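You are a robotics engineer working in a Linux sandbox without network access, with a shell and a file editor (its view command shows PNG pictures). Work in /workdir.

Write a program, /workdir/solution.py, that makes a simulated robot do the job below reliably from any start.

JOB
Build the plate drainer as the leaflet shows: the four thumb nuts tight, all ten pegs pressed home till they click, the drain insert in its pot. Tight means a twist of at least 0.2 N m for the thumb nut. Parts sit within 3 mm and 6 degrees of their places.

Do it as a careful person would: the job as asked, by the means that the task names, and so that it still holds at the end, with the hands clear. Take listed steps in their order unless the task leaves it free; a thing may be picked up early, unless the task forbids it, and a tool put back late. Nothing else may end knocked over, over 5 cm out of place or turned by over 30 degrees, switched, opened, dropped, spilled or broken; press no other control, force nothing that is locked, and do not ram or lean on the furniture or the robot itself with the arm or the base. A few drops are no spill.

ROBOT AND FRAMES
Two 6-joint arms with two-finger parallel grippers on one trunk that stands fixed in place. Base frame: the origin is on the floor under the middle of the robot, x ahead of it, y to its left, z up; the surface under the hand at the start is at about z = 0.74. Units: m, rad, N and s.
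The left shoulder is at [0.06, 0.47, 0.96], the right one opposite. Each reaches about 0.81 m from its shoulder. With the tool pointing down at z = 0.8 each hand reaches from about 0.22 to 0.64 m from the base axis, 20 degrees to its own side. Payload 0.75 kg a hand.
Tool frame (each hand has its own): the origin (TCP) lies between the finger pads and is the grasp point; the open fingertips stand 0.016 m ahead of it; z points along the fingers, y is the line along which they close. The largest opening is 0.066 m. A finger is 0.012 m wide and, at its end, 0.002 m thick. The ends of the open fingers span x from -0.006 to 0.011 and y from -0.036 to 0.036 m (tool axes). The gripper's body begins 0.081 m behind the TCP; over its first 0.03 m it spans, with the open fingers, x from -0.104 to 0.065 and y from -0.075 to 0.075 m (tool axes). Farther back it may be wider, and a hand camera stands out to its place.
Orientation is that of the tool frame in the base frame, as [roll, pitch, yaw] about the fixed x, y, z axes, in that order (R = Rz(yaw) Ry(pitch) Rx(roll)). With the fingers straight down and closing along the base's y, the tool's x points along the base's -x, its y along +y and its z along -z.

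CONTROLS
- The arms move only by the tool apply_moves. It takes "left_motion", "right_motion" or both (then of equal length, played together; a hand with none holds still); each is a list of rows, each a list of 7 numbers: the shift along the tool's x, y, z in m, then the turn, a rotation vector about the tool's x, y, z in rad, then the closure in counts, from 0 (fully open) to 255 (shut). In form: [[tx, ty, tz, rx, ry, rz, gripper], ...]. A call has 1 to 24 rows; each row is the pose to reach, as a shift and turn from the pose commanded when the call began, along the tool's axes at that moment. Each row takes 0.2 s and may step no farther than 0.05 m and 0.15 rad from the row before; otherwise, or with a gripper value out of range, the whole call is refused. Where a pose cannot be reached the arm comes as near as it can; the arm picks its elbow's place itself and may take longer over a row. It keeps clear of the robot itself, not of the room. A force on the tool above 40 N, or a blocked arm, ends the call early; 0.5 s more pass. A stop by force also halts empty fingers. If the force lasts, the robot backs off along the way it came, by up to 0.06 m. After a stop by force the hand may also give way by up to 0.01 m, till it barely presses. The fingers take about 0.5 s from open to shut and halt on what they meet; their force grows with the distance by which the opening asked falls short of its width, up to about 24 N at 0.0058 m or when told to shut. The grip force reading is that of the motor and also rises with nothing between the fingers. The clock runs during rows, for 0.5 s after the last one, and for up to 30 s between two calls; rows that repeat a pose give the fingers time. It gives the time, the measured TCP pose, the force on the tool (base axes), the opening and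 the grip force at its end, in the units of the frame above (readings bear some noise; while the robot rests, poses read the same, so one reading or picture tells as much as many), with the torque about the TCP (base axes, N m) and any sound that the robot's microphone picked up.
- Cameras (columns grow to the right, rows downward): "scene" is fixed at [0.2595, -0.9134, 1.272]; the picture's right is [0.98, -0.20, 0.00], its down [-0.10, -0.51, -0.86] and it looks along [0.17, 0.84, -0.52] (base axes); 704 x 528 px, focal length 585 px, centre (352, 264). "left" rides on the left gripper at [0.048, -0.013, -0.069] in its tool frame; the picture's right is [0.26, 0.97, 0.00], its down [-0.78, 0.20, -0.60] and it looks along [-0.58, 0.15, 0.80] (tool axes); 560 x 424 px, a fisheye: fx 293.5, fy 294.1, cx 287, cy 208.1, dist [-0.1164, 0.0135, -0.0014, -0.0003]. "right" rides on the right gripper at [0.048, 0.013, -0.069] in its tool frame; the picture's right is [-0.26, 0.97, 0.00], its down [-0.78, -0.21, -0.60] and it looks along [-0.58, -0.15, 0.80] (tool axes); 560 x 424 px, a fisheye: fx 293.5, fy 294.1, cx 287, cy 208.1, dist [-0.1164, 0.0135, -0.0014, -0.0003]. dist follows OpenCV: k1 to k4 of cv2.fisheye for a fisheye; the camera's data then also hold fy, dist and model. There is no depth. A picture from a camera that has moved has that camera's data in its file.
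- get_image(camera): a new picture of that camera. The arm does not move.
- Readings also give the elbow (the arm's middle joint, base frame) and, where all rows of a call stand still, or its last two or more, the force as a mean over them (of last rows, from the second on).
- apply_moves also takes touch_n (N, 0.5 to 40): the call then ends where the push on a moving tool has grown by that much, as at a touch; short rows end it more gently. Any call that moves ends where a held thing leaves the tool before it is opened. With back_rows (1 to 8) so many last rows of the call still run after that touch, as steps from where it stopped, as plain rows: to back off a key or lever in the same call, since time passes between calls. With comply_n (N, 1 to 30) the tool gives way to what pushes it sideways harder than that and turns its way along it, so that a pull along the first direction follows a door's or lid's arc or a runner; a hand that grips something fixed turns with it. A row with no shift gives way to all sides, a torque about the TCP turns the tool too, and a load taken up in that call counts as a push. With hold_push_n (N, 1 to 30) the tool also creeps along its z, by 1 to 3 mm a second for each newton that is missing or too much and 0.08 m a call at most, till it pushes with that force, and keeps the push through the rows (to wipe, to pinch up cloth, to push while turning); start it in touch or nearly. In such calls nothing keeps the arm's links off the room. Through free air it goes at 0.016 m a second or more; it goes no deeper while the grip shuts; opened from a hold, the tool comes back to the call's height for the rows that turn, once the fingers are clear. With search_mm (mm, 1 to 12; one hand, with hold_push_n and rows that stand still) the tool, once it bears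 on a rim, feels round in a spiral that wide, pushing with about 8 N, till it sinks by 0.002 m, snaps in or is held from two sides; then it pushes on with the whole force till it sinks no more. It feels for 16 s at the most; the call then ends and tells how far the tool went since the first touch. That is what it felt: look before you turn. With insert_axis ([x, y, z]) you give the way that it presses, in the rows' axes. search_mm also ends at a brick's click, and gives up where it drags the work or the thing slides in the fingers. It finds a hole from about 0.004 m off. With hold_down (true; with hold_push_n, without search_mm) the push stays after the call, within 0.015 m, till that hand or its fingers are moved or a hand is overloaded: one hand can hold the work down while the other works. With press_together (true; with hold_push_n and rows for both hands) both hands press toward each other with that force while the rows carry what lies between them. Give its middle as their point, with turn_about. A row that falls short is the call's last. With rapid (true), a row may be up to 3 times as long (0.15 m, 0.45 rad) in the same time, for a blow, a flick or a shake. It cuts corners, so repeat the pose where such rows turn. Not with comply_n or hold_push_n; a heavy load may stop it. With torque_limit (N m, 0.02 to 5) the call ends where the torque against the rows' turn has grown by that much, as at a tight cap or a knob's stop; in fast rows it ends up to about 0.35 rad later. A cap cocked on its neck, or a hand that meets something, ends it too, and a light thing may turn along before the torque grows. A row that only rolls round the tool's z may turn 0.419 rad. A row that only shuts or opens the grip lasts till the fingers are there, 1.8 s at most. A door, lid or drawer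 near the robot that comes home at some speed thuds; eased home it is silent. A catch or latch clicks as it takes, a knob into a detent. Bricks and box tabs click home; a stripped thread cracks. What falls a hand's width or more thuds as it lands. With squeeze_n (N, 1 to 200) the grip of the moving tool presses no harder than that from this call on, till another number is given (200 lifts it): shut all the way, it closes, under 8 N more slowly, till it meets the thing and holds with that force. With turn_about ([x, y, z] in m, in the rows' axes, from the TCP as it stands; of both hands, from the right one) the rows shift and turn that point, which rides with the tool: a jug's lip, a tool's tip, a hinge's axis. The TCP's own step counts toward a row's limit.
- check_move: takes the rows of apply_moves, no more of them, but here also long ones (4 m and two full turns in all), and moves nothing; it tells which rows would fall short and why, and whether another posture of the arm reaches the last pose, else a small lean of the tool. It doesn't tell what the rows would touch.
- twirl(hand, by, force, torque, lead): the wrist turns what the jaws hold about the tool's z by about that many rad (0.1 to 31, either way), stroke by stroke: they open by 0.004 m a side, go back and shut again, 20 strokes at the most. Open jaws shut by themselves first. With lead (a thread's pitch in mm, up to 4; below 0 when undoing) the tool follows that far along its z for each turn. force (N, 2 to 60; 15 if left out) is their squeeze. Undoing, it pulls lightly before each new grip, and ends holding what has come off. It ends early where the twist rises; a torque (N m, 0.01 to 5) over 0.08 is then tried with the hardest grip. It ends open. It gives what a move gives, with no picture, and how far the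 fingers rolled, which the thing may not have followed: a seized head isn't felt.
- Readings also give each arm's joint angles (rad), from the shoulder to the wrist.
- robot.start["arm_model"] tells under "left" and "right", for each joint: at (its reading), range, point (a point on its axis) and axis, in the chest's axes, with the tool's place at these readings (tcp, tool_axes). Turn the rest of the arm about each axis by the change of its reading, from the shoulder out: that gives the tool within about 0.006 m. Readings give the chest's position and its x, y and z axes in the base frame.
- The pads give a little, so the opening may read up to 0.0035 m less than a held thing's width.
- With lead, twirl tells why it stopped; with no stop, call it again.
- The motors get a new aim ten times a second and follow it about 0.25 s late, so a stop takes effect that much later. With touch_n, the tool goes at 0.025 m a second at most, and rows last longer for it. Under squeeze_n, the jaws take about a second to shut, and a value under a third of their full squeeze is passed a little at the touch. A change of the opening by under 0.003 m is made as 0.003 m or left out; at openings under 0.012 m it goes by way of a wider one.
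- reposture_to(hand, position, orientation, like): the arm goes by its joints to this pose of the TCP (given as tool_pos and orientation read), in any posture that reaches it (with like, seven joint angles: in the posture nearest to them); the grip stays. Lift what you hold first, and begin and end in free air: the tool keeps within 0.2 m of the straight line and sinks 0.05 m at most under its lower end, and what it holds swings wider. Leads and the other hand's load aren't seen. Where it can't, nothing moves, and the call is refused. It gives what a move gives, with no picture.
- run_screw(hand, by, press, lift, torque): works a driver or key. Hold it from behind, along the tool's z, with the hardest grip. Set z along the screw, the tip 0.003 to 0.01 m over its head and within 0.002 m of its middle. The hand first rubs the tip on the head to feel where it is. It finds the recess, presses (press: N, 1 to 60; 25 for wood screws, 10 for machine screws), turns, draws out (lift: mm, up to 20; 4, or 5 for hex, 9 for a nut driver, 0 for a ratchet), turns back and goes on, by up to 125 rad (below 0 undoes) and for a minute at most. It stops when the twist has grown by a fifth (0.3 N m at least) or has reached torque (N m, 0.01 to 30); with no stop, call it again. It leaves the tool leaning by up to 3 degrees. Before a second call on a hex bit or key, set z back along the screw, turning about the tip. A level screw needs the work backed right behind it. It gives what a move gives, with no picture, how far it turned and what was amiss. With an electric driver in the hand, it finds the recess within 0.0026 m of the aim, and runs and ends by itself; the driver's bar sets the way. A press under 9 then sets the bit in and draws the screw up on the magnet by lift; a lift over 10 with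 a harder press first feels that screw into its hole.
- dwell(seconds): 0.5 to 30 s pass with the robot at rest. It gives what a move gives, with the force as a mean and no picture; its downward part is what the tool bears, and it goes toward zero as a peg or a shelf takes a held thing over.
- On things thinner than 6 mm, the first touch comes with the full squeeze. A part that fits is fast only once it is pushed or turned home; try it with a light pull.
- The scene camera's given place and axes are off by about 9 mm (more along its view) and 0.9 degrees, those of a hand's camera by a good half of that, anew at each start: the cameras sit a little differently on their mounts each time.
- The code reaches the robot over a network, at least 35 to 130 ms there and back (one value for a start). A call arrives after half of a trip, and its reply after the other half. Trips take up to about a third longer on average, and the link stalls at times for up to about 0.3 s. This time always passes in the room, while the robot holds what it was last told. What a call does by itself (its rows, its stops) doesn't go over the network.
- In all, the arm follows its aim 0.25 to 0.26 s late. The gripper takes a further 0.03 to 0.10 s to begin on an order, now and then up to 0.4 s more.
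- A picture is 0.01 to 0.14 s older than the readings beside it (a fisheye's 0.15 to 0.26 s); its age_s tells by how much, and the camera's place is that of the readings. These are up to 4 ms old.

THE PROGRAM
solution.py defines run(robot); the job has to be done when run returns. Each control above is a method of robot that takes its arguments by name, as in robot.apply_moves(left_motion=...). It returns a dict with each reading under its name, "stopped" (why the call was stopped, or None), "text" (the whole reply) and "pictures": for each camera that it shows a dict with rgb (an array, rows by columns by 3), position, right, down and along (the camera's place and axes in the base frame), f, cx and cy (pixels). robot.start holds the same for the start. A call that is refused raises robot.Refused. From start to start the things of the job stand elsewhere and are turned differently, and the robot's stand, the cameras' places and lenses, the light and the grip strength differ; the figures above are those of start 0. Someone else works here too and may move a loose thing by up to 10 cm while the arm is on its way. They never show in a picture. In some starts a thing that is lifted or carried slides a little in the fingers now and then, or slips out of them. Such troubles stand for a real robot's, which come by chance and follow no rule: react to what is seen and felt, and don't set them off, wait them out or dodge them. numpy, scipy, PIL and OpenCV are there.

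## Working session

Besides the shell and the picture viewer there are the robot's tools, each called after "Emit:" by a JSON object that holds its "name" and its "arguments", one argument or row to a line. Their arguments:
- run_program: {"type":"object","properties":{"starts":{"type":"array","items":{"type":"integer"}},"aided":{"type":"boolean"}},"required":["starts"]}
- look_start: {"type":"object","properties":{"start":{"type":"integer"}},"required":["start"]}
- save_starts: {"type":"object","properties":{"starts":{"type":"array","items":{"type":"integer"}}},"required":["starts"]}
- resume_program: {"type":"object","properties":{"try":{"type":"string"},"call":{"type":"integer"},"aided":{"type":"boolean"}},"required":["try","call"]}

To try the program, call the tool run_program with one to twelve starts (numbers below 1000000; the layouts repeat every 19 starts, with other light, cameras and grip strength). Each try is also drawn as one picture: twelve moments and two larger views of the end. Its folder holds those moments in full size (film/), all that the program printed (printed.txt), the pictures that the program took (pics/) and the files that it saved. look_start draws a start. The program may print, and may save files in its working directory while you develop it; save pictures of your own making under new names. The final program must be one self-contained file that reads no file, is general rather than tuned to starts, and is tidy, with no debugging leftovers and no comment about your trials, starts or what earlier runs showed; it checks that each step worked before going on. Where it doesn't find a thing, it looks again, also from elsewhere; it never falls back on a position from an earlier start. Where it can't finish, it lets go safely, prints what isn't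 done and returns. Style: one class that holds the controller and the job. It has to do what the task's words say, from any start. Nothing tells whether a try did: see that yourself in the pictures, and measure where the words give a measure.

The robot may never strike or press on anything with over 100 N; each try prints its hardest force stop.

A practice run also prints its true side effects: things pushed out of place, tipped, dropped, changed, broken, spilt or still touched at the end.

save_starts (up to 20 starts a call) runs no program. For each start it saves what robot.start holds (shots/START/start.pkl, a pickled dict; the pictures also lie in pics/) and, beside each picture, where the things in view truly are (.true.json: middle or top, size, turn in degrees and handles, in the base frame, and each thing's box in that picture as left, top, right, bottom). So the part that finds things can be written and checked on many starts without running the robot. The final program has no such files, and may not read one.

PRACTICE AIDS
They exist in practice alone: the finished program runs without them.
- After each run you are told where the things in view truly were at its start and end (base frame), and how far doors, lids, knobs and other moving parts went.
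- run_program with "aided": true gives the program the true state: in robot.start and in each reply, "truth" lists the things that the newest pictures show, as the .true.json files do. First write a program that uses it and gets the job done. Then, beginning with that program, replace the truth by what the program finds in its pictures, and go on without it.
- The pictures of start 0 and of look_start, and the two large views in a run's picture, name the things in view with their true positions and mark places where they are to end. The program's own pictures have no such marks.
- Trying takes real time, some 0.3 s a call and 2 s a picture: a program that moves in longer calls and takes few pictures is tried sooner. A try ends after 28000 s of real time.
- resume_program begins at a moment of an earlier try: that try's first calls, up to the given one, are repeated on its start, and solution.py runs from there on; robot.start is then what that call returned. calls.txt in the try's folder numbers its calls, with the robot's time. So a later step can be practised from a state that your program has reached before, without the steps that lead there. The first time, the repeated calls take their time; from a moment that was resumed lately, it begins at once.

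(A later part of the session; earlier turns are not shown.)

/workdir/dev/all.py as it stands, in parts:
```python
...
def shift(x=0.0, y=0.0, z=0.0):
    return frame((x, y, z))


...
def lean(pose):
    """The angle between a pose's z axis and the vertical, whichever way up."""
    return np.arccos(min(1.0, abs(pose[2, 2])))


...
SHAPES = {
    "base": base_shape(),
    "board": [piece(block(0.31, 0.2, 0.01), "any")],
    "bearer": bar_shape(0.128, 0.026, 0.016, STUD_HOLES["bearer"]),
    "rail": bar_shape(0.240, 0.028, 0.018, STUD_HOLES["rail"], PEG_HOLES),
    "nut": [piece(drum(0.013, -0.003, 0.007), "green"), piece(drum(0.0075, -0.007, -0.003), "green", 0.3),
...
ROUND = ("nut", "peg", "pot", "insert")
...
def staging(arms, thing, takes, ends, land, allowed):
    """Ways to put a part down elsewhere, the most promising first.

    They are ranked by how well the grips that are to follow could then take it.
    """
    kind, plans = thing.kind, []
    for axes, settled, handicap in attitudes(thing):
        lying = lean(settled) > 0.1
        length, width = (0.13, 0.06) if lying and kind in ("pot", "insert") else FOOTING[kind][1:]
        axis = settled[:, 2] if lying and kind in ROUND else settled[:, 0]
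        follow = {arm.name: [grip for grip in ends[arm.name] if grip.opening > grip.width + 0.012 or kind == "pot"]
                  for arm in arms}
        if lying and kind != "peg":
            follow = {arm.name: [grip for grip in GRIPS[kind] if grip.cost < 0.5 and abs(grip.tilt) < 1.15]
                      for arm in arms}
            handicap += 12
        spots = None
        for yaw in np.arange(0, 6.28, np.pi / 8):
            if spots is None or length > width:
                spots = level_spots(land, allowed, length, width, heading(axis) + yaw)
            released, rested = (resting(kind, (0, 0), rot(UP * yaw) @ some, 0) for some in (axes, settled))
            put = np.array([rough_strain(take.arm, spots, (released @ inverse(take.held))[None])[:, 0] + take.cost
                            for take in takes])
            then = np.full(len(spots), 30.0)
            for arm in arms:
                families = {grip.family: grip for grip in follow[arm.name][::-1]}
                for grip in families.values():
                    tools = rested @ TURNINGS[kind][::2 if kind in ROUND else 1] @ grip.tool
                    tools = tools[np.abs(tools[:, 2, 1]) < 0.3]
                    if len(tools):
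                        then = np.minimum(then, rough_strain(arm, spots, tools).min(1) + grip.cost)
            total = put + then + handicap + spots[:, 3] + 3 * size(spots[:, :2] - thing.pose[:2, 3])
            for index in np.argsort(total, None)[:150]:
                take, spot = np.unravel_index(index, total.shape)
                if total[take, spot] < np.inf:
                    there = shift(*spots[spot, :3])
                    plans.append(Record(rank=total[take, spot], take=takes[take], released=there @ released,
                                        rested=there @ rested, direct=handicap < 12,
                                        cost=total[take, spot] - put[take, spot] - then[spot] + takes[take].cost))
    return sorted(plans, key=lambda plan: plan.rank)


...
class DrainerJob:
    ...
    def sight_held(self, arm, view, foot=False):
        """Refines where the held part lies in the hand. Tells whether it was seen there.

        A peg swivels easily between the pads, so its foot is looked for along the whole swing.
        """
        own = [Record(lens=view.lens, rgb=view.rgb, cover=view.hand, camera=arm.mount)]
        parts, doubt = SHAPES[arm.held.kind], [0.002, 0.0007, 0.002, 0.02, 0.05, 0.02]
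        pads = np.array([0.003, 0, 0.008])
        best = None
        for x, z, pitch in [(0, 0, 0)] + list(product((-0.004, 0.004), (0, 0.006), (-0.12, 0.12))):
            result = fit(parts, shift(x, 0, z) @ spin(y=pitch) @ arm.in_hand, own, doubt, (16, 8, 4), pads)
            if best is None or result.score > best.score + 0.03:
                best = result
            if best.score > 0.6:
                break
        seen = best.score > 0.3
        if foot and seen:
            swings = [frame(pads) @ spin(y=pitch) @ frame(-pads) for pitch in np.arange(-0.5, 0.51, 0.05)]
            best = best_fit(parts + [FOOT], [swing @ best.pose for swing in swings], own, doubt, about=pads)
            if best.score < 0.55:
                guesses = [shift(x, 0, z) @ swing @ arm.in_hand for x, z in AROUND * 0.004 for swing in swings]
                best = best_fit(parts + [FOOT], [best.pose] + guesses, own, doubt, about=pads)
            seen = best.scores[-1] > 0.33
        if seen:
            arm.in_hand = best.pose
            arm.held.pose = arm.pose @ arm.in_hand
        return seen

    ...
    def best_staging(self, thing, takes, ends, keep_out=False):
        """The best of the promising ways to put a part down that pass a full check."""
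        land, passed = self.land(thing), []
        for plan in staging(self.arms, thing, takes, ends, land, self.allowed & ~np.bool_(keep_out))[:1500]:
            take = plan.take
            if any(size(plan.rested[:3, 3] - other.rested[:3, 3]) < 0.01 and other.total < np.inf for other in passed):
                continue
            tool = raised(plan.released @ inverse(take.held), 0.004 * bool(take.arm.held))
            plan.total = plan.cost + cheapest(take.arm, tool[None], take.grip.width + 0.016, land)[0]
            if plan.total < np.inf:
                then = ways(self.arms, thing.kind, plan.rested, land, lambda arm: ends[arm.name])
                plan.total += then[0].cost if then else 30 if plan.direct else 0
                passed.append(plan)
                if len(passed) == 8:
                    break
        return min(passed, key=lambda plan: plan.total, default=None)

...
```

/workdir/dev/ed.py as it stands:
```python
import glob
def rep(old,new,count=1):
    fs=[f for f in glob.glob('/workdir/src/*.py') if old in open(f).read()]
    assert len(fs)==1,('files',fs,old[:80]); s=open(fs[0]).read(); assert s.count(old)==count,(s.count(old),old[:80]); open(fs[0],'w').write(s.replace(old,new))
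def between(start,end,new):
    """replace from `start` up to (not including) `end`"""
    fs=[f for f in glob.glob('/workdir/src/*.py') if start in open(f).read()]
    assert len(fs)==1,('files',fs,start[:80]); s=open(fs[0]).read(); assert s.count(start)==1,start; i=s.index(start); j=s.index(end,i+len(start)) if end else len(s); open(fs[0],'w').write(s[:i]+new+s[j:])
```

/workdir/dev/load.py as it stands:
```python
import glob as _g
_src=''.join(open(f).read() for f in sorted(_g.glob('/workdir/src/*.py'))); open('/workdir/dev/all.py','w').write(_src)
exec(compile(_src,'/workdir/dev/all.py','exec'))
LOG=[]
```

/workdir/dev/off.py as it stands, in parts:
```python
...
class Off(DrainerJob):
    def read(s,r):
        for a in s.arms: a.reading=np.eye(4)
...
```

```bash
cd /workdir && cat > dev/e1.py <<'E'
exec(open('/workdir/dev/ed.py').read())
rep('''        parts, doubt = SHAPES[arm.held.kind], [0.002, 0.0007, 0.002, 0.02, 0.05, 0.02]''','''        parts, doubt = SHAPES[arm.held.kind], [0.002, 0.0015 if foot else 0.0007, 0.002, 0.02, 0.05, 0.02]''')
rep('''            if best.score < 0.55:
                guesses = [shift(x, 0, z) @ swing''','''            if best.score < 0.7:
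                guesses = [shift(x, 0, z) @ swing''')
rep('''seen = best.scores[-1] > 0.33''','''seen = best.scores[-1] > 0.5''')
rep('''        axis = settled[:, 2] if lying and kind in ROUND else settled[:, 0]
''','''        if kind == "nut" and not lying:  # one that is let go at a slant may roll a little
            length = width = width + 0.025 * lean(axes)
        axis = settled[:, 2] if lying and kind in ROUND else settled[:, 0]
''')
E
python3 dev/e1.py; grep -n "def lean" -A3 src/*.py; cat dev/off.py | head -70
```

```text
src/a_geo.py:89:def lean(pose):
src/a_geo.py-90-    """The angle between a pose's z axis and the vertical, whichever way up."""
src/a_geo.py-91-    return np.arccos(min(1.0, abs(pose[2, 2])))
src/a_geo.py-92-
"""offline planner test with a teleporting world: ./py dev/off.py [starts]"""
import sys,glob,pickle,time
sys.path.insert(0,'/workdir/dev')
exec(open('/workdir/dev/load.py').read())
np.set_printoptions(precision=3,suppress=True,linewidth=200)
import multiprocessing as mp
def desc(arm,tool):
    q,s=backward(inverse(arm.root)@tool); return '%s s%.3f t%d'%(arm.name[0].upper(),s[0],np.degrees(lean(tool)))
class Off(DrainerJob):
    def read(s,r):
        for a in s.arms: a.reading=np.eye(4)
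    def pick(s,thing,way):
        s.out.append('  pick %s %s l%d %s a%.2f c%.1f'%(thing.kind,thing.pose[:3,3],np.degrees(lean(thing.pose)),desc(way.arm,thing.pose@way.tool),way.grip.family[1],way.cost)); a=way.arm; a.held,a.hold,a.in_hand=thing,way.grip,way.held; s.n+=1; s.worst=max(s.worst,way.cost); return True
    def put_down(s,arm,rel,rest):
        s.out[-1]+=' -> put %s l%d/%d %s'%(rest[:3,3],np.degrees(lean(rel)),np.degrees(lean(rest)),desc(arm,rel@inverse(arm.in_hand))); arm.held.pose=rest; arm.held=None
    def fit_in(s,arm,seat,ends):
        goal=s.base.pose@seat.pose; tools=shift(z=.003)@goal@TURNINGS[seat.kind]@inverse(arm.in_hand); c,i=cheapest(arm,tools,arm.hold.width+.002,s.land(arm.held))
        s.out[-1]+=' => %s %s c%.1f'%(seat.name,desc(arm,tools[i]),c); arm.held.pose=goal; arm.held=None
    def screw(s,*a): return True
    press=check=screw
    def search(s,kind,p): raise LookupError('no plan for %s at %s'%(kind,p))
    def persist(s,f,*a):
        try: return f(*a)
        except InterruptedError as e: s.search(e.args[0].kind,e.args[0].pose[:3,3])
    def drag(s,goal,holds): s.out.append('  drag %s -> %s'%(s.base.pose[:2,3],goal[:2,3])); s.shift_base(goal)
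def load(n,cls=Off):
    j=cls.__new__(cls); fresh=cls(Record(start=None)); vars(j).update(vars(fresh)); vars(j).update(pickle.load(open(f'/workdir/dev/cache/J{n}.pkl','rb'))); j.open_seats=seats(); j.place=j.work_place(); j.out=[]; j.n=0; j.worst=0
    for a in j.arms: a.pose=frame((0.29,a.side*0.42,1.02),pointing(0))
    return j
def job(n):
    cv2.setNumThreads(1); t0=time.time(); j=load(n); err=''
    try:
        j.bring_base()
        while j.open_seats: j.install(j.open_seats[0]); j.open_seats.pop(0)
    except LookupError as e: err=' FAIL '+str(e)
    open(f'/workdir/v/off{n}.txt','w').write('\n'.join(j.out)+'\n')
    return '%s(%d) base y%d picks %d worst %.1f %ds%s'%(n,n%19,j.base.pose[1,3]*1000,j.n,j.worst,time.time()-t0,err)
ALL=sorted(int(p.split('/J')[-1][:-4]) for p in glob.glob('/workdir/dev/cache/J*.pkl'))
if __name__=='__main__':
    R=[n for n in ALL if len(sys.argv)<2 or str(n) in sys.argv[1:]]
    with mp.Pool(2) as p:
        for o in p.imap(job,R): print(o,flush=True)
```

```bash
cd /workdir && cat > dev/e1.py <<'E'
exec(open('/workdir/dev/ed.py').read())
rep('''        if kind == "nut" and not lying:  # one''','''        if kind == "nut":  # one''')
E
python3 dev/e1.py; ls dev/cache | tr '\n' ' '; time ./py dev/off.py; grep -h nut v/off*.txt | grep -v "l0/0" | grep put
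```

```text
018_start19.pkl 018_start20.pkl 018_start21.pkl 018_start22.pkl 018_start23.pkl 018_start24.pkl 018_start25.pkl 018_start26.pkl 018_start27.pkl 018_start28.pkl 019_start29.pkl 019_start30.pkl 019_start31.pkl 019_start33.pkl 019_start34.pkl 019_start35.pkl 019_start36.pkl 019_start37.pkl J19.pkl J20.pkl J21.pkl J22.pkl J23.pkl J24.pkl J25.pkl J26.pkl J27.pkl J28.pkl J29.pkl J30.pkl J31.pkl J33.pkl J34.pkl J35.pkl J36.pkl J37.pkl J38.pkl J39.pkl J40.pkl J41.pkl J42.pkl J43.pkl J44.pkl J45.pkl J46.pkl J47.pkl J48.pkl J49.pkl J50.pkl J51.pkl J52.pkl J53.pkl J54.pkl J55.pkl J56.pkl J59.pkl K018_start19.pkl K018_start20.pkl K018_start21.pkl K018_start22.pkl K018_start23.pkl K018_start24.pkl K018_start25.pkl K018_start26.pkl K018_start27.pkl K018_start28.pkl K019_start29.pkl K019_start30.pkl K019_start31.pkl K019_start33.pkl K019_start34.pkl K019_start35.pkl K019_start36.pkl K019_start37.pkl T018_start19.pkl T018_start20.pkl T018_start21.pkl T018_start22.pkl T018_start23.pkl T018_start24.pkl T018_start25.pkl T018_start26.pkl T018_start27.pkl T018_start28.pkl T019_start29.pkl T019_start30.pkl T019_start31.pkl T019_start33.pkl T019_start34.pkl T019_start35.pkl T019_start36.pkl T019_start37.pkl lag.pkl 19(0) base y-15 picks 23 worst 3.4 4s
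20(1) base y-15 picks 24 worst 3.4 5s
21(2) base y-27 picks 25 worst 5.6 6s
22(3) base y22 picks 26 worst 5.6 7s
23(4) base y-15 picks 26 worst 3.2 6s
24(5) base y-29 picks 24 worst 4.5 5s
25(6) base y-15 picks 24 worst 5.7 5s
26(7) base y-15 picks 23 worst 3.3 4s
27(8) base y-31 picks 26 worst 3.9 6s
28(9) base y-15 picks 24 worst 3.5 4s
29(10) base y-15 picks 23 worst 4.3 4s
30(11) base y-15 picks 27 worst 4.2 7s
31(12) base y20 picks 24 worst 5.4 4s
33(14) base y16 picks 25 worst 7.3 5s
34(15) base y-15 picks 24 worst 6.3 4s
35(16) base y-15 picks 25 worst 4.6 6s
36(17) base y20 picks 25 worst 5.3 5s
37(18) base y-21 picks 24 worst 3.0 5s
38(0) base y-15 picks 23 worst 3.4 5s
39(1) base y-15 picks 24 worst 3.2 7s
40(2) base y-29 picks 24 worst 8.4 6s
41(3) base y22 picks 26 worst 5.6 5s
42(4) base y-15 picks 26 worst 3.3 6s
43(5) base y-29 picks 24 worst 4.3 4s
44(6) base y-15 picks 24 worst 5.6 5s
45(7) base y-15 picks 23 worst 3.4 4s
46(8) base y-29 picks 26 worst 3.9 5s
47(9) base y-15 picks 24 worst 4.3 5s
48(10) base y-15 picks 24 worst 4.2 5s
49(11) base y-15 picks 25 worst 3.1 10s FAIL the near left nut could not be fitted
50(12) base y20 picks 24 worst 5.4 4s
51(13) base y-15 picks 23 worst 6.8 4s
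52(14) base y18 picks 25 worst 7.6 6s
53(15) base y-15 picks 24 worst 7.0 5s
54(16) base y-15 picks 24 worst 3.2 6s FAIL no plan for insert at [ 0.38  -0.016  0.74 ]
55(17) base y20 picks 25 worst 5.3 6s
56(18) base y-23 picks 24 worst 2.8 5s
59(2) base y-25 picks 25 worst 5.4 5s
  pick nut [ 0.655 -0.312  0.752] l46 R s0.559 t18 a-1.10 c1.5 -> put [0.392 0.068 0.753] l25/0 R s0.539 t37
  pick nut [ 0.702 -0.326  0.753] l87 R s0.554 t33 a-2.20 c3.2 -> put [ 0.42  -0.352  0.763] l87/87 R s0.333 t34
  pick nut [ 0.42  -0.352  0.763] l87 R s0.351 t9 a-1.60 c0.2 -> put [ 0.4   -0.52   0.753] l87/87 R s0.329 t9
  pick nut [ 0.704 -0.33   0.754] l85 R s0.572 t27 a-1.90 c2.8 -> put [ 0.448 -0.528  0.753] l85/85 R s0.316 t27
  pick nut [ 0.448 -0.528  0.753] l85 R s0.384 t6 a1.60 c0.4 -> put [ 0.4   -0.524  0.753] l85/85 R s0.336 t6
  pick nut [ 0.4   -0.524  0.753] l85 R s0.339 t6 a-1.60 c0.1 -> put [ 0.4   -0.524  0.753] l85/85 R s0.339 t6
  pick nut [ 0.4   -0.524  0.753] l85 R s0.339 t6 a-1.60 c0.1 -> put [ 0.4   -0.524  0.753] l85/85 R s0.339 t6
  pick nut [ 0.4   -0.524  0.753] l85 R s0.339 t6 a-1.60 c0.1 -> put [ 0.4   -0.524  0.753] l85/85 R s0.339 t6
  pick nut [ 0.4   -0.524  0.753] l85 R s0.339 t6 a-1.60 c0.1 -> put [ 0.4   -0.524  0.753] l85/85 R s0.339 t6
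  pick nut [ 0.4   -0.524  0.753] l85 R s0.339 t6 a-1.60 c0.1 -> put [ 0.4   -0.524  0.753] l85/85 R s0.339 t6
  pick nut [ 0.4   -0.524  0.753] l85 R s0.339 t6 a-1.60 c0.1 -> put [ 0.4   -0.524  0.753] l85/85 R s0.339 t6
  pick nut [ 0.4   -0.524  0.753] l85 R s0.339 t6 a-1.60 c0.1 -> put [ 0.4   -0.524  0.753] l85/85 R s0.339 t6
  pick nut [ 0.4   -0.524  0.753] l85 R s0.339 t6 a-1.60 c0.1 -> put [ 0.4   -0.524  0.753] l85/85 R s0.339 t6
  pick nut [ 0.4   -0.524  0.753] l85 R s0.339 t6 a-1.60 c0.1 -> put [ 0.4   -0.524  0.753] l85/85 R s0.339 t6
  pick nut [ 0.4   -0.524  0.753] l85 R s0.339 t6 a-1.60 c0.1 -> put [ 0.4   -0.524  0.753] l85/85 R s0.339 t6
  pick nut [ 0.4   -0.524  0.753] l85 R s0.339 t6 a-1.60 c0.1 -> put [ 0.4   -0.524  0.753] l85/85 R s0.339 t6
  pick nut [ 0.4   -0.524  0.753] l85 R s0.339 t6 a-1.60 c0.1 -> put [ 0.4   -0.524  0.753] l85/85 R s0.339 t6
  pick nut [ 0.596 -0.243  0.754] l87 R s0.536 t21 a-1.35 c1.8 -> put [0.38  0.068 0.753] l51/0 R s0.536 t29
real	1m49.962s
user	3m5.954s
sys	0m1.316s
```

```bash
cd /workdir && cat > dev/e1.py <<'E'
exec(open('/workdir/dev/ed.py').read())
rep('''        spots = None
        for yaw in np.arange(0, 6.28, np.pi / 8):''','''        spots, stranded = None, 8.0 if lean(thing.pose) > 0.9 and not lying else 30.0
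        for yaw in np.arange(0, 6.28, np.pi / 8):''')
rep('''then = np.full(len(spots), 30.0)''','''then = np.full(len(spots), stranded)''')
rep('''rested=there @ rested, direct=handicap < 12,''','''rested=there @ rested, stranded=stranded * (handicap < 12),''')
rep('''plan.total += then[0].cost if then else 30 if plan.direct else 0''','''plan.total += then[0].cost if then else plan.stranded''')
rep('''    They are ranked by how well the grips that are to follow could then take it.
''','''    They are ranked by how well the grips that are to follow could then take it. Being stranded
    out of their reach costs less where the part has at least been righted.
''')
E
python3 dev/e1.py; time ./py dev/off.py | tr '\n' '|'; grep -H put v/off*.txt | grep -E " l[4-9][0-9] [RL]"
```

```text
19(0) base y-15 picks 23 worst 3.4 4s|20(1) base y-15 picks 24 worst 3.4 6s|21(2) base y-27 picks 25 worst 5.6 6s|22(3) base y22 picks 26 worst 5.6 6s|23(4) base y-15 picks 26 worst 3.2 7s|24(5) base y-29 picks 24 worst 4.5 6s|25(6) base y-15 picks 24 worst 5.7 5s|26(7) base y-15 picks 23 worst 3.3 4s|27(8) base y-31 picks 26 worst 3.9 7s|28(9) base y-15 picks 24 worst 3.5 5s|29(10) base y-15 picks 23 worst 4.3 4s|30(11) base y-15 picks 27 worst 4.2 6s|31(12) base y20 picks 24 worst 5.4 4s|33(14) base y16 picks 25 worst 7.3 6s|34(15) base y-15 picks 24 worst 6.3 6s|35(16) base y-15 picks 25 worst 4.6 6s|36(17) base y20 picks 25 worst 5.3 5s|37(18) base y-21 picks 24 worst 3.0 5s|38(0) base y-15 picks 23 worst 3.4 4s|39(1) base y-15 picks 24 worst 3.2 5s|40(2) base y-29 picks 24 worst 8.4 5s|41(3) base y22 picks 26 worst 5.6 6s|42(4) base y-15 picks 26 worst 3.3 5s|43(5) base y-29 picks 24 worst 4.3 6s|44(6) base y-15 picks 24 worst 5.6 4s|45(7) base y-15 picks 23 worst 3.4 5s|46(8) base y-29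 picks 26 worst 3.9 7s|47(9) base y-15 picks 24 worst 4.3 5s|48(10) base y-15 picks 24 worst 4.2 5s|49(11) base y-15 picks 25 worst 3.1 9s FAIL the near left nut could not be fitted|50(12) base y20 picks 24 worst 5.4 6s|51(13) base y-15 picks 23 worst 6.8 4s|52(14) base y18 picks 25 worst 7.6 5s|53(15) base y-15 picks 24 worst 7.0 5s|54(16) base y-15 picks 24 worst 3.2 6s FAIL no plan for insert at [ 0.38  -0.016  0.74 ]|55(17) base y20 picks 25 worst 5.3 5s|56(18) base y-23 picks 24 worst 2.8 5s|59(2) base y-25 picks 25 worst 5.4 5s|v/off19.txt:  pick nut [ 0.606 -0.246  0.749] l40 R s0.568 t10 a-0.66 c2.0 -> put [0.336 0.04  0.787] l0/0 R s0.480 t37
v/off20.txt:  pick nut [ 0.277 -0.344  0.75 ] l45 R s0.278 t12 a-0.85 c1.0 -> put [0.336 0.068 0.787] l0/0 R s0.511 t48
v/off24.txt:  pick bearer [0.633 0.263 0.753] l89 L s0.559 t16 a0.26 c2.3 -> put [0.592 0.452 0.748] l49/0 L s0.515 t42
v/off26.txt:  pick nut [ 0.655 -0.312  0.752] l46 R s0.559 t18 a-1.10 c1.5 -> put [0.392 0.068 0.753] l25/0 R s0.539 t37
v/off27.txt:  pick nut [ 0.6   -0.25   0.751] l45 R s0.530 t16 a-0.85 c0.9 -> put [0.336 0.012 0.787] l0/0 R s0.524 t48
v/off27.txt:  pick insert [ 0.721 -0.398  0.757] l79 R s0.566 t28 a-2.20 c1.5 -> put [ 0.408 -0.548  0.756] l79/79 R s0.472 t28
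v/off27.txt:  pick insert [ 0.408 -0.548  0.756] l79 R s0.299 t46 a-1.10 c3.9 -> put [ 0.392 -0.548  0.79 ] l0/0 R s0.413 t63
v/off30.txt:  pick nut [ 0.702 -0.326  0.753] l87 R s0.554 t33 a-2.20 c3.2 -> put [ 0.42  -0.352  0.763] l87/87 R s0.333 t34
v/off30.txt:  pick nut [ 0.42  -0.352  0.763] l87 R s0.351 t9 a-1.60 c0.2 -> put [ 0.4   -0.52   0.753] l87/87 R s0.329 t9
v/off30.txt:  pick nut [ 0.4   -0.52   0.753] l87 R s0.468 t43 a-0.85 c2.0 -> put [0.364 0.068 0.787] l0/0 R s0.504 t48
v/off35.txt:  pick nut [ 0.596 -0.246  0.753] l88 R s0.539 t42 a0.85 c4.6 -> put [0.336 0.012 0.787] l0/0 R s0.447 t48
v/off38.txt:  pick nut [ 0.606 -0.246  0.749] l41 R s0.560 t15 a-0.66 c1.6 -> put [0.336 0.012 0.787] l0/0 R s0.477 t37
v/off39.txt:  pick nut [ 0.277 -0.342  0.751] l49 R s0.270 t12 a-0.85 c0.3 -> put [0.336 0.068 0.787] l0/0 R s0.516 t48
v/off43.txt:  pick bearer [0.636 0.262 0.755] l88 L s0.571 t29 a-0.52 c2.0 -> put [0.584 0.448 0.748] l49/0 L s0.483 t48
v/off45.txt:  pick nut [ 0.653 -0.312  0.751] l44 R s0.550 t23 a-1.10 c1.3 -> put [ 0.336 -0.052  0.787] l0/0 R s0.364 t63
v/off46.txt:  pick nut [ 0.599 -0.248  0.752] l48 R s0.552 t10 a-0.85 c0.5 -> put [0.336 0.096 0.787] l0/0 R s0.503 t48
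v/off46.txt:  pick insert [ 0.719 -0.397  0.757] l79 R s0.567 t29 a-2.20 c1.6 -> put [ 0.408 -0.548  0.757] l79/79 R s0.473 t29
v/off46.txt:  pick insert [ 0.408 -0.548  0.757] l79 R s0.300 t47 a-1.10 c3.9 -> put [ 0.36 -0.56  0.79] l0/0 R s0.460 t63
v/off49.txt:  pick nut [ 0.704 -0.33   0.754] l85 R s0.572 t27 a-1.90 c2.8 -> put [ 0.448 -0.528  0.753] l85/85 R s0.316 t27
v/off49.txt:  pick nut [ 0.448 -0.528  0.753] l85 R s0.384 t6 a1.60 c0.4 -> put [ 0.4   -0.524  0.753] l85/85 R s0.336 t6
v/off49.txt:  pick nut [ 0.4   -0.524  0.753] l85 R s0.339 t6 a-1.60 c0.1 -> put [ 0.4   -0.524  0.753] l85/85 R s0.339 t6
v/off49.txt:  pick nut [ 0.4   -0.524  0.753] l85 R s0.339 t6 a-1.60 c0.1 -> put [ 0.4   -0.524  0.753] l85/85 R s0.339 t6
v/off49.txt:  pick nut [ 0.4   -0.524  0.753] l85 R s0.339 t6 a-1.60 c0.1 -> put [ 0.4   -0.524  0.753] l85/85 R s0.339 t6
v/off49.txt:  pick nut [ 0.4   -0.524  0.753] l85 R s0.339 t6 a-1.60 c0.1 -> put [ 0.4   -0.524  0.753] l85/85 R s0.339 t6
v/off49.txt:  pick nut [ 0.4   -0.524  0.753] l85 R s0.339 t6 a-1.60 c0.1 -> put [ 0.4   -0.524  0.753] l85/85 R s0.339 t6
v/off49.txt:  pick nut [ 0.4   -0.524  0.753] l85 R s0.339 t6 a-1.60 c0.1 -> put [ 0.4   -0.524  0.753] l85/85 R s0.339 t6
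v/off49.txt:  pick nut [ 0.4   -0.524  0.753] l85 R s0.339 t6 a-1.60 c0.1 -> put [ 0.4   -0.524  0.753] l85/85 R s0.339 t6
v/off49.txt:  pick nut [ 0.4   -0.524  0.753] l85 R s0.339 t6 a-1.60 c0.1 -> put [ 0.4   -0.524  0.753] l85/85 R s0.339 t6
v/off49.txt:  pick nut [ 0.4   -0.524  0.753] l85 R s0.339 t6 a-1.60 c0.1 -> put [ 0.4   -0.524  0.753] l85/85 R s0.339 t6
v/off49.txt:  pick nut [ 0.4   -0.524  0.753] l85 R s0.339 t6 a-1.60 c0.1 -> put [ 0.4   -0.524  0.753] l85/85 R s0.339 t6
v/off49.txt:  pick nut [ 0.4   -0.524  0.753] l85 R s0.339 t6 a-1.60 c0.1 -> put [ 0.4   -0.524  0.753] l85/85 R s0.339 t6
v/off49.txt:  pick nut [ 0.4   -0.524  0.753] l85 R s0.339 t6 a-1.60 c0.1 -> put [ 0.4   -0.524  0.753] l85/85 R s0.339 t6
v/off54.txt:  pick nut [ 0.596 -0.243  0.754] l87 R s0.536 t21 a-1.35 c1.8 -> put [0.38  0.068 0.753] l51/0 R s0.536 t29
real	1m55.019s
user	3m6.806s
sys	0m0.938s
```

```bash
cd /workdir && cat > dev/e1.py <<'E'
exec(open('/workdir/dev/ed.py').read())
rep('''handicap += 12''','''handicap += 18''')
rep('''(handicap < 12)''','''(handicap < 18)''')
E
python3 dev/e1.py; time ./py dev/off.py | tr '\n' '|'; grep -H put v/off*.txt | grep -E " l[4-9][0-9] [RL]" | grep -v "l0/0"; grep nut v/off49.txt v/off30.txt
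```

```text
19(0) base y-15 picks 23 worst 3.4 4s|20(1) base y-15 picks 24 worst 3.4 5s|21(2) base y-27 picks 25 worst 5.6 4s|22(3) base y22 picks 26 worst 5.6 6s|23(4) base y-15 picks 26 worst 3.2 8s|24(5) base y-29 picks 24 worst 4.5 5s|25(6) base y-15 picks 24 worst 5.7 5s|26(7) base y-15 picks 23 worst 3.3 6s|27(8) base y-31 picks 26 worst 3.9 7s|28(9) base y-15 picks 24 worst 3.5 5s|29(10) base y-15 picks 23 worst 4.3 4s|30(11) base y-15 picks 27 worst 4.2 7s|31(12) base y20 picks 24 worst 5.4 4s|33(14) base y16 picks 25 worst 7.3 5s|34(15) base y-15 picks 24 worst 6.3 4s|35(16) base y-15 picks 25 worst 4.6 6s|36(17) base y20 picks 25 worst 5.3 5s|37(18) base y-21 picks 24 worst 3.0 4s|38(0) base y-15 picks 23 worst 3.4 4s|39(1) base y-15 picks 24 worst 3.2 5s|40(2) base y-29 picks 24 worst 8.4 5s|41(3) base y22 picks 26 worst 5.6 5s|42(4) base y-15 picks 26 worst 3.3 7s|43(5) base y-29 picks 24 worst 4.3 5s|44(6) base y-15 picks 24 worst 5.6 4s|45(7) base y-15 picks 23 worst 3.4 4s|46(8) base y-29 picks 26 worst 3.9 6s|47(9) base y-15 picks 24 worst 4.3 4s|48(10) base y-15 picks 24 worst 4.2 5s|49(11) base y-15 picks 26 worst 4.3 6s|50(12) base y20 picks 24 worst 5.4 4s|51(13) base y-15 picks 23 worst 6.8 3s|52(14) base y18 picks 25 worst 7.6 5s|53(15) base y-15 picks 24 worst 7.0 4s|54(16) base y-15 picks 24 worst 3.2 5s FAIL no plan for insert at [ 0.38  -0.016  0.74 ]|55(17) base y20 picks 25 worst 5.3 4s|56(18) base y-23 picks 24 worst 2.8 4s|59(2) base y-25 picks 25 worst 5.4 4s|v/off24.txt:  pick bearer [0.633 0.263 0.753] l89 L s0.559 t16 a0.26 c2.3 -> put [0.592 0.452 0.748] l49/0 L s0.515 t42
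v/off26.txt:  pick nut [ 0.655 -0.312  0.752] l46 R s0.559 t18 a-1.10 c1.5 -> put [0.392 0.068 0.753] l25/0 R s0.539 t37
v/off27.txt:  pick insert [ 0.721 -0.398  0.757] l79 R s0.566 t28 a-2.20 c1.5 -> put [ 0.408 -0.548  0.756] l79/79 R s0.472 t28
v/off30.txt:  pick nut [ 0.702 -0.326  0.753] l87 R s0.554 t33 a-2.20 c3.2 -> put [ 0.42  -0.352  0.763] l87/87 R s0.333 t34
v/off30.txt:  pick nut [ 0.42  -0.352  0.763] l87 R s0.351 t9 a-1.60 c0.2 -> put [ 0.588 -0.072  0.747] l51/0 R s0.535 t40
v/off43.txt:  pick bearer [0.636 0.262 0.755] l88 L s0.571 t29 a-0.52 c2.0 -> put [0.584 0.448 0.748] l49/0 L s0.483 t48
v/off46.txt:  pick insert [ 0.719 -0.397  0.757] l79 R s0.567 t29 a-2.20 c1.6 -> put [ 0.408 -0.548  0.757] l79/79 R s0.473 t29
v/off49.txt:  pick nut [ 0.704 -0.33   0.754] l85 R s0.572 t27 a-1.90 c2.8 -> put [ 0.42  -0.296  0.757] l51/0 R s0.347 t58
v/off54.txt:  pick nut [ 0.596 -0.243  0.754] l87 R s0.536 t21 a-1.35 c1.8 -> put [0.38  0.068 0.753] l51/0 R s0.536 t29
v/off49.txt:  pick nut [ 0.345 -0.023  0.747] l0 R s0.530 t0 a0.00 c0.0 -> put [ 0.42  -0.268  0.757] l0/0 R s0.413 t0
v/off49.txt:  pick nut [ 0.355 -0.215  0.747] l0 R s0.389 t0 a0.00 c0.8 => far right nut R s0.555 t0 c0.5
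v/off49.txt:  pick nut [ 0.42  -0.268  0.757] l0 R s0.413 t0 a0.00 c0.0 => near right nut R s0.495 t0 c0.0
v/off49.txt:  pick nut [ 0.642 -0.228  0.757] l0 R s0.581 t14 a-0.26 c2.2 -> put [0.364 0.04  0.787] l0/0 R s0.544 t14
v/off49.txt:  pick nut [0.364 0.04  0.787] l0 L s0.527 t0 a0.00 c0.0 => far left nut L s0.525 t0 c0.0
v/off49.txt:  pick nut [ 0.704 -0.33   0.754] l85 R s0.572 t27 a-1.90 c2.8 -> put [ 0.42  -0.296  0.757] l51/0 R s0.347 t58
v/off49.txt:  pick nut [ 0.42  -0.296  0.757] l0 R s0.373 t14 a-0.26 c0.3 -> put [0.364 0.04  0.787] l0/0 R s0.544 t14
v/off49.txt:  pick nut [0.364 0.04  0.787] l0 L s0.527 t0 a0.00 c0.0 => near left nut L s0.461 t0 c0.0
v/off30.txt:  pick nut [ 0.343 -0.021  0.747] l0 R s0.531 t0 a0.00 c0.0 -> put [ 0.42  -0.268  0.756] l0/0 R s0.413 t0
v/off30.txt:  pick nut [ 0.354 -0.214  0.747] l0 R s0.390 t0 a0.00 c0.6 => far right nut R s0.553 t0 c0.4
v/off30.txt:  pick nut [ 0.42  -0.268  0.756] l0 R s0.413 t0 a0.00 c0.0 => near right nut R s0.493 t0 c0.0
v/off30.txt:  pick nut [ 0.642 -0.226  0.756] l0 R s0.553 t29 a-0.52 c1.0 -> put [0.364 0.068 0.787] l0/0 R s0.517 t29
v/off30.txt:  pick nut [0.364 0.068 0.787] l0 L s0.505 t0 a0.00 c0.0 => far left nut L s0.523 t0 c0.0
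v/off30.txt:  pick nut [ 0.702 -0.326  0.753] l87 R s0.554 t33 a-2.20 c3.2 -> put [ 0.42  -0.352  0.763] l87/87 R s0.333 t34
v/off30.txt:  pick nut [ 0.42  -0.352  0.763] l87 R s0.351 t9 a-1.60 c0.2 -> put [ 0.588 -0.072  0.747] l51/0 R s0.535 t40
v/off30.txt:  pick nut [ 0.588 -0.072  0.747] l0 R s0.562 t29 a-0.52 c1.2 -> put [0.364 0.068 0.787] l0/0 R s0.518 t29
v/off30.txt:  pick nut [0.364 0.068 0.787] l0 L s0.505 t0 a0.00 c0.0 => near left nut L s0.459 t0 c0.0
real	1m43.693s
user	2m59.795s
sys	0m0.915s
```

```bash
cd /workdir; cat src/a_geo.py src/d_find.py; head -5 runs/054_start62/calls.txt; grep -c . runs/054_start62/calls.txt; grep -i -m3 snap runs/054_start62/calls.txt
```

```text
"""Builds the plate drainer: bearers, rails, thumb nuts, pegs, pot and insert.

Every part has a small model of convex pieces whose outlines are fitted to the
hand cameras' pictures. The drainer's base doubles as the target on which both
arms are calibrated.
"""
from contextlib import suppress
from itertools import product
from types import SimpleNamespace as Record

import cv2
import numpy as np
from scipy.ndimage import maximum_filter1d
from scipy.optimize import least_squares
from scipy.spatial import ConvexHull
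from scipy.spatial.transform import Rotation
from scipy.stats import siegelslopes

TABLE = 0.74
UP = np.array([0.0, 0.0, 1.0])
DOWN = np.diag([-1.0, 1.0, -1.0])
AROUND = np.array([(0, 0), (-1, 0), (1, 0), (0, 1), (0, -1)])


# ---------------------------------------------------------------- geometry

def rot(vector):
    return cv2.Rodrigues(np.asarray(vector, float))[0]


def rotvec(matrix):
    return Rotation.from_matrix(matrix[:3, :3]).as_rotvec()


def frame(position=(0, 0, 0), axes=None):
    pose = np.eye(4)
    pose[:3, 3] = position
    if axes is not None:
        pose[:3, :3] = axes
    return pose


def shift(x=0.0, y=0.0, z=0.0):
    return frame((x, y, z))


def spin(x=0.0, y=0.0, z=0.0):
    return frame(axes=rot((x, y, z)))


def twist(six):
    return frame(six[:3], rot(six[3:6]))


def inverse(pose):
    return frame(-pose[:3, :3].T @ pose[:3, 3], pose[:3, :3].T)


def carry(pose, points):
    return np.asarray(points) @ pose[:3, :3].T + pose[:3, 3]


def nudged(pose, six):
    """The pose shifted, and turned about its own origin, along the outer axes."""
    return frame(pose[:3, 3] + six[:3], rot(six[3:6]) @ pose[:3, :3])


def gap(start, end):
    """The nudge that takes one pose to another."""
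    return np.r_[end[:3, 3] - start[:3, 3], rotvec(end[:3, :3] @ start[:3, :3].T)]


def size(vectors):
    return np.sqrt(np.sum(np.square(vectors), axis=-1))


def unit(vectors):
    return vectors / (size(vectors)[..., None] + 1e-12)


def heading(vector):
    return np.arctan2(vector[1], vector[0])


def wrap(angle, period=2 * np.pi):
    return (angle + period / 2) % period - period / 2


def lean(pose):
    """The angle between a pose's z axis and the vertical, whichever way up."""
    return np.arccos(min(1.0, abs(pose[2, 2])))


def pointing(yaw, tilt=0.0, toward=None):
    """Tool axes: fingers down, camera facing along yaw, tips swung out toward a heading."""
    toward = yaw if toward is None else toward
    return rot(np.array([np.sin(toward), -np.cos(toward), 0]) * tilt) @ rot(UP * yaw) @ DOWN


def squared(rows):
    """The rotation nearest to three given axes."""
    left, _, right = np.linalg.svd(np.array(rows, float).T)
    return left @ right


# ---------------------------------------------------------------- kinematics

UPPER_ARM, FOREARM, HAND = 0.3059, 0.3, 0.2
CROOK = np.arctan2(0.0595, 0.3)


def turns(axis, angles):
    return Rotation.from_rotvec(np.outer(angles, np.eye(3)[axis])).as_matrix()


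def forward(joints):
    """Tool poses about the shoulder, one for each row of joint angles."""
    waist, shoulder, elbow, forearm, wrist, roll = np.atleast_2d(joints).T
    upper = turns(2, waist) @ turns(1, shoulder + CROOK)
    lower = turns(2, waist) @ turns(1, shoulder + elbow)
    poses = np.tile(np.eye(4), (len(waist), 1, 1))
    poses[:, :3, :3] = lower @ turns(2, forearm) @ turns(1, wrist) @ turns(2, roll)
    poses[:, :3, 3] = UPPER_ARM * upper[..., 2] + FOREARM * lower[..., 2] + HAND * poses[:, :3, 2]
    return poses


def leverage(joints, riding):
    """How each joint, column by column, nudges a pose that rides with the tool."""
    poses = forward(joints + np.eye(7, 6, -1) * 1e-5) @ riding
    turned = poses[1:, :3, :3] @ poses[0, :3, :3].T
    return np.r_[(poses[1:, :3, 3] - poses[0, :3, 3]).T, turned[:, [2, 0, 1], [1, 2, 0]].T] / 1e-5


def backward(poses):
    """Joint angles for tool poses about the shoulder, and how far out each puts the wrist."""
    poses = np.reshape(poses, (-1, 4, 4))
    centre = poses[:, :3, 3] - HAND * poses[:, :3, 2]
    stretch = size(centre)
    bend = np.arccos(np.clip((stretch ** 2 - UPPER_ARM ** 2 - FOREARM ** 2)
                             / (2 * UPPER_ARM * FOREARM), -1, 1))
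    upper = (np.arctan2(size(centre[:, :2]), centre[:, 2])
             - np.arctan2(FOREARM * np.sin(bend), UPPER_ARM + FOREARM * np.cos(bend)))
    waist = np.arctan2(centre[:, 1], centre[:, 0])
    rest = (turns(2, waist) @ turns(1, upper + bend)).transpose(0, 2, 1) @ poses[:, :3, :3]
    return np.c_[waist, upper - CROOK, bend + CROOK, np.arctan2(rest[:, 1, 2], rest[:, 0, 2]),
                 np.arccos(np.clip(rest[:, 2, 2], -1, 1)),
                 np.arctan2(rest[:, 2, 1], -rest[:, 2, 0])], stretch



# ---------------------------------------------------------------- finding things

CELL = 0.003
XS, YS = np.arange(0.15, 0.85, CELL), np.arange(-0.72, 0.72, CELL)
WARM, GREEN, COOL, PALE = (1, 0, -1), (-0.8, 1, -0.2), (-1, 0, 1), (-1, 1, 0)
DARK, BRIGHT = (-1, 0, 0), (0, 0.3, 0)

# How things stand out from above: tint, height, length, width, and the band round them;
# last, how well the shape then has to fit. Under DARK, the length is that between two opposite holes.
SIGNS = {
    "pot": [(GREEN, 0.785, 0.075, 0.075, 0.030, 0.56), (GREEN, 0.760, 0.060, 0.060, 0.030, 0.56),
            (GREEN, 0.776, 0.065, 0.065, 0.030, 0.56)],
    "peg": [(GREEN, 0.827, 0.009, 0.009, 0.008, 0.42), (GREEN, 0.752, 0.011, 0.011, 0.008, 0.56),
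            (GREEN, 0.850, 0.009, 0.009, 0.008, 0.45), (GREEN, 0.784, 0.011, 0.011, 0.008, 0.56)],
    "nut": [(GREEN, 0.753, 0.018, 0.018, 0.012, 0.56), (GREEN, 0.787, 0.018, 0.018, 0.012, 0.56)],
    "rail": [(DARK, 0.767, 0.208, 0.006, 0.006, 0.66), (DARK, 0.758, 0.208, 0.006, 0.006, 0.66),
             (WARM, 0.759, 0.240, 0.030, 0.010, 0.66)],
    "bearer": [(DARK, 0.757, 0.090, 0.006, 0.006, 0.66), (DARK, 0.766, 0.090, 0.006, 0.006, 0.66),
               (WARM, 0.755, 0.128, 0.028, 0.010, 0.66)],
    "insert": [(COOL, 0.750, 0.040, 0.040, 0.015, 0.56), (COOL, 0.756, 0.100, 0.012, 0.015, 0.56),
               (DARK, 0.753, 0.032, 0.003, 0.003, 0.56)],
    "board": [(BRIGHT, 0.750, 0.310, 0.200, 0.020, 0.66), (PALE, 0.750, 0.310, 0.200, 0.020, 0.66)],
}


def top_view(views, mix, height):
    """The tint of a level plane as all views together show it, and where it is shown."""
    total, weights = np.zeros((2, len(XS), len(YS)), np.float32)
    for view in views:
        x, y, z = view.camera[:3, 3]
        rows, columns = np.abs(XS - x) < 0.42, np.abs(YS - y) < 0.42
        image, shown = flatten(view, tint(view, mix), height, XS[rows], YS[columns])
        ranges = (XS[rows, None] - x) ** 2 + (YS[columns] - y) ** 2 + (z - height) ** 2
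        weight = shown * (z - height) ** 2 / ranges ** 2 * (ranges < 0.25)
        total[np.ix_(rows, columns)] += weight * image
        weights[np.ix_(rows, columns)] += weight
    return total / (weights + 1e-3), weights > 0.5


def patches(image, shown, length, width, band, count):
    """Places and headings of the plain oblongs that stand out most on all their sides."""
    best, headings = np.zeros((2,) + image.shape)
    span = int((np.hypot(length, width) / 2 + 2 * band) / CELL)
    steps = np.arange(-span, span + 1)
    layers = np.dstack([shown, image * shown, image ** 2 * shown])
    for yaw in np.arange(0, np.pi, 0.016 / length) if length > width else [0.0]:
        inner = box_kernel(length, width, yaw, CELL, span)
        area, inside, square = np.moveaxis(under(layers, inner / inner.sum()), -1, 0)
        inside, square = inside / (area + 1e-4), square / (area + 1e-4)
        drops = []
        for turn, sides in ((0, (length + 2 * band, width)), (np.pi / 2, (length, width + 2 * band))):
            flanks = box_kernel(*sides, yaw, CELL, span) - inner
            ahead = steps[:, None] * np.cos(yaw + turn) + steps * np.sin(yaw + turn) > 0
            for flank in (flanks * ahead, flanks * ~ahead):
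                seen, total = np.moveaxis(under(layers[..., :2], flank / flank.sum()), -1, 0)
                drops.append((inside * seen - total) / (seen + 0.05))
        score = np.average(np.sort(drops, 0), 0, (3, 3, 1, 0)) * np.clip(2 * area - 0.4, 0, 1)
        if length > width:
            score /= 1 + 8 * np.sqrt(np.abs(square - inside ** 2))
        headings[score > best] = yaw
        np.maximum(best, score, out=best)
    found = []
    while len(found) < count and best.max() > 0.01:
        i, j = np.unravel_index(best.argmax(), best.shape)
        yaw = headings[i, j]
        found.append((XS[i], YS[j], yaw))
        along = (XS[:, None] - XS[i]) * np.cos(yaw) + (YS - YS[j]) * np.sin(yaw)
        across = (YS - YS[j]) * np.cos(yaw) - (XS[:, None] - XS[i]) * np.sin(yaw)
        best[(np.abs(along) < 0.6 * length + 0.005) & (np.abs(across) < 0.6 * width + 0.005)] = 0
    return found


def likely_places(views, count, mix, height, length, width, band):
    image, shown = top_view(views, mix, height)
    if not shown.any():
        return []
    if mix is DARK:
        holes = np.array(patches(image, shown, width, width, band, 80)).reshape(-1, 3)
        return [(*(one + other)[:2] / 2, heading(one - other)) for index, one in enumerate(holes)
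                for other in holes[:index] if abs(size(one - other) - length) < 0.0045][:count + 25]
    if mix not in (PALE, BRIGHT):
        image = np.maximum(image, np.median(image[shown]))
    return patches(image, shown, length, width, band, count + 8)


def postures(kind, x, y, yaw, height):
    """The ways in which a part may lie at a place, the usual one first."""
    facing = rot(UP * yaw)
    if kind in ("bearer", "rail"):
        return [frame((x, y, height), facing @ rot((roll, pitch, 0))) @ shift(z=-0.008) @ spin(x=over)
                for roll, pitch in [(0, 0), (0, 0.1), (0, -0.1), (0.4, 0), (-0.4, 0)]
                for over in (0, np.pi)[:1 + (kind == "rail")]] + [
            frame((x, y, height), facing @ rot((side * np.pi / 2, 0, 0))) for side in (1, -1)]
    if kind == "board":
        return [frame((x, y, TABLE + 0.005), facing)]
    if kind == "insert" and height > 0.753:
        return [frame((x, y, 0.758), facing @ rot(UP * end) @ rot((0, 1.75, 0))) for end in (0, np.pi)]
    if kind == "pot" and 0.77 < height < 0.78:
        return [frame((x, y, height), rot(UP * a) @ rot((0, np.pi / 2, 0))) for a in np.arange(0, 6.2, np.pi / 8)]
    if kind == "peg" and height < 0.8:
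        return [frame((x, y, height), rot(UP * a) @ rot((0, np.pi / 2 + slope, 0))) @ shift(z=-0.034)
                for slope in (0, -0.45 if height > 0.77 else 0.4) for a in np.arange(0, 6.2, np.pi / 12)]
    seen_at = {"insert": -0.048, "peg": 0.034, "nut": 0.002, "pot": height - 0.785}[kind]
    tilts = {"nut": [(0.7, 8), (np.pi / 2, 16), (np.pi, 1)], "peg": []}.get(kind, [(0.25, 8)])
    return [frame((x, y, height + 0.004 * (tilt > 1)), rot(tilt * np.array([np.cos(a), np.sin(a), 0])))
            @ shift(z=-seen_at) for tilt, count in [(0, 1)] + tilts for a in np.arange(count) * 2 * np.pi / count]


def views_of(views, point, count):
    """The views that show a point from nearest."""
    shown = []
    for view in views:
        seen = carry(inverse(view.camera), point)
        cover = sample(view.cover, pixels(view.lens, seen)[None, None], 9.0)[0, 0]
        if seen[2] > 0 and cover < point[2] + 0.02:
            shown.append(view)
    return sorted(shown, key=lambda view: size(view.camera[:3, 3] - point))[:count]


def either_way(kind, result, views):
    """A nut or a rail looks much the same from both sides, so a fit of it is also tried the other way round."""
    def merit(some):
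        return some.scores.sum() - (kind == "rail" and some.pose[2, 2] > 0.5)

    if kind not in ("nut", "rail"):
        return result
    middle = shift(z=0.002 * (kind == "nut"))
    other = fit(SHAPES[kind], result.pose @ middle @ spin(x=np.pi) @ inverse(middle), views, [0.003] * 3 + [0.06] * 3)
    return other if merit(other) > merit(result) + 0.2 else result


def best_posture(kind, guesses, views):
    """The best fit from several guesses. Lying level is preferred where it fits about as well."""
    def attempt(guess, level, reaches):
        tilt = 0.002 if kind == "board" else 0.01 if level else 0.1 if kind in ("rail", "peg") else 0.2
        doubt = [0.008, 0.008, 0.0004 if kind == "board" else 0.005, tilt, tilt, 0.1 + tilt]
        result = fit(SHAPES[kind], guess, views, doubt, (24, 14, 8, 4) if kind == "pot" else reaches)
        return result.score - 0.04 * (not level), level, result

    trials = [attempt(guesses[0], True, (9, 5, 4))] if lean(guesses[0]) < 0.01 else []
    for guess in guesses * (kind != "board"):
        merit = max((trial[0] for trial in trials), default=0)
        if merit > 0.76 or (len(trials) == 2 and merit < 0.12 and lean(guesses[0]) < 0.01):
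            break
        trials.append(attempt(guess, False, (9, 5, 4)))
    for merit, level, result in sorted(trials, key=lambda trial: -trial[0])[:4]:
        if 0.2 < merit and max(trial[0] for trial in trials) < 0.7:
            trials.append(attempt(result.pose, level, (18, 10, 6, 4)))
    return either_way(kind, max(trials, key=lambda trial: trial[0])[2], views)


def overlaps(thing, point):
    """Whether a point is too near to a thing to be the middle of another."""
    along = np.clip(carry(inverse(thing.pose), point)[0], *np.array([-1, 1]) * SKINS[thing.kind][:, 0].max())
    return size(point - carry(thing.pose, [along * (thing.kind not in ROUND), 0, 0])) < 0.013


def discover(kind, count, views, known, field, enough):
    """Up to so many new things of a kind in a field of the table, the doubtful ones only if they fit well enough."""
    def is_new(result):
        x, y, _ = place = result.pose[:3, 3]
        if kind == "board":
            return 0.3 < x < 0.68 and abs(y) > 0.15 and all(y * other.pose[1, 3] < 0 for other in found)
        return (result.count > 20 and underside(kind, result.pose) > TABLE - 0.006 and field[cells(place)]
                and not any(overlaps(other, place) for other in known + found if other.kind in HOLDS))

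    found, doubtful = [], []
    for *sign, good in SIGNS[kind]:
        for view in views:
            cover_up(view, known + found, 0.1)
        for x, y, yaw in likely_places(views, count, *sign):
            place = np.array([x, y, sign[1]])
            if not field[cells(place)]:
                continue
            result = best_posture(kind, postures(kind, x, y, yaw, place[2]), views_of(views, place, 5))
            if result.score > max(good, enough) and is_new(result):
                found.append(Record(kind=kind, pose=result.pose, seat=None))
                if len(found) == count:
                    return found
            else:
                doubtful.append(result)
    for result in sorted(doubtful, key=lambda result: -result.score):
        if len(found) < count and result.score > enough and is_new(result):
            found.append(Record(kind=kind, pose=result.pose, seat=None))
    return found


def table_bounds(views, middle):
    """How far ahead the wooden top begins, and the line on which the leaflet stands at its back."""
    warmth = top_view(views, WARM, TABLE)[0]
    rises, xs = warmth[4:] - warmth[:-4], XS[2:-2]
    edge = xs[np.argmax(np.median(rises[:, np.abs(YS - middle) < 0.3], 1) * (xs < 0.42))]
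    behind = np.abs(xs - edge - 0.4) < 0.05
    sides = middle + np.linspace(-0.15, 0.15, 6)
    feet = [xs[np.argmin(np.median(rises[:, np.abs(YS - y) < 0.03], 1) * behind)] for y in sides]
    slope, start = siegelslopes(feet, sides)
    return edge, slope, start
1 1.4 s reposture_to
2 2.9 s reposture_to
3 3.9 s apply_moves
4 4.1 s get_image
5 4.3 s get_image
858
```

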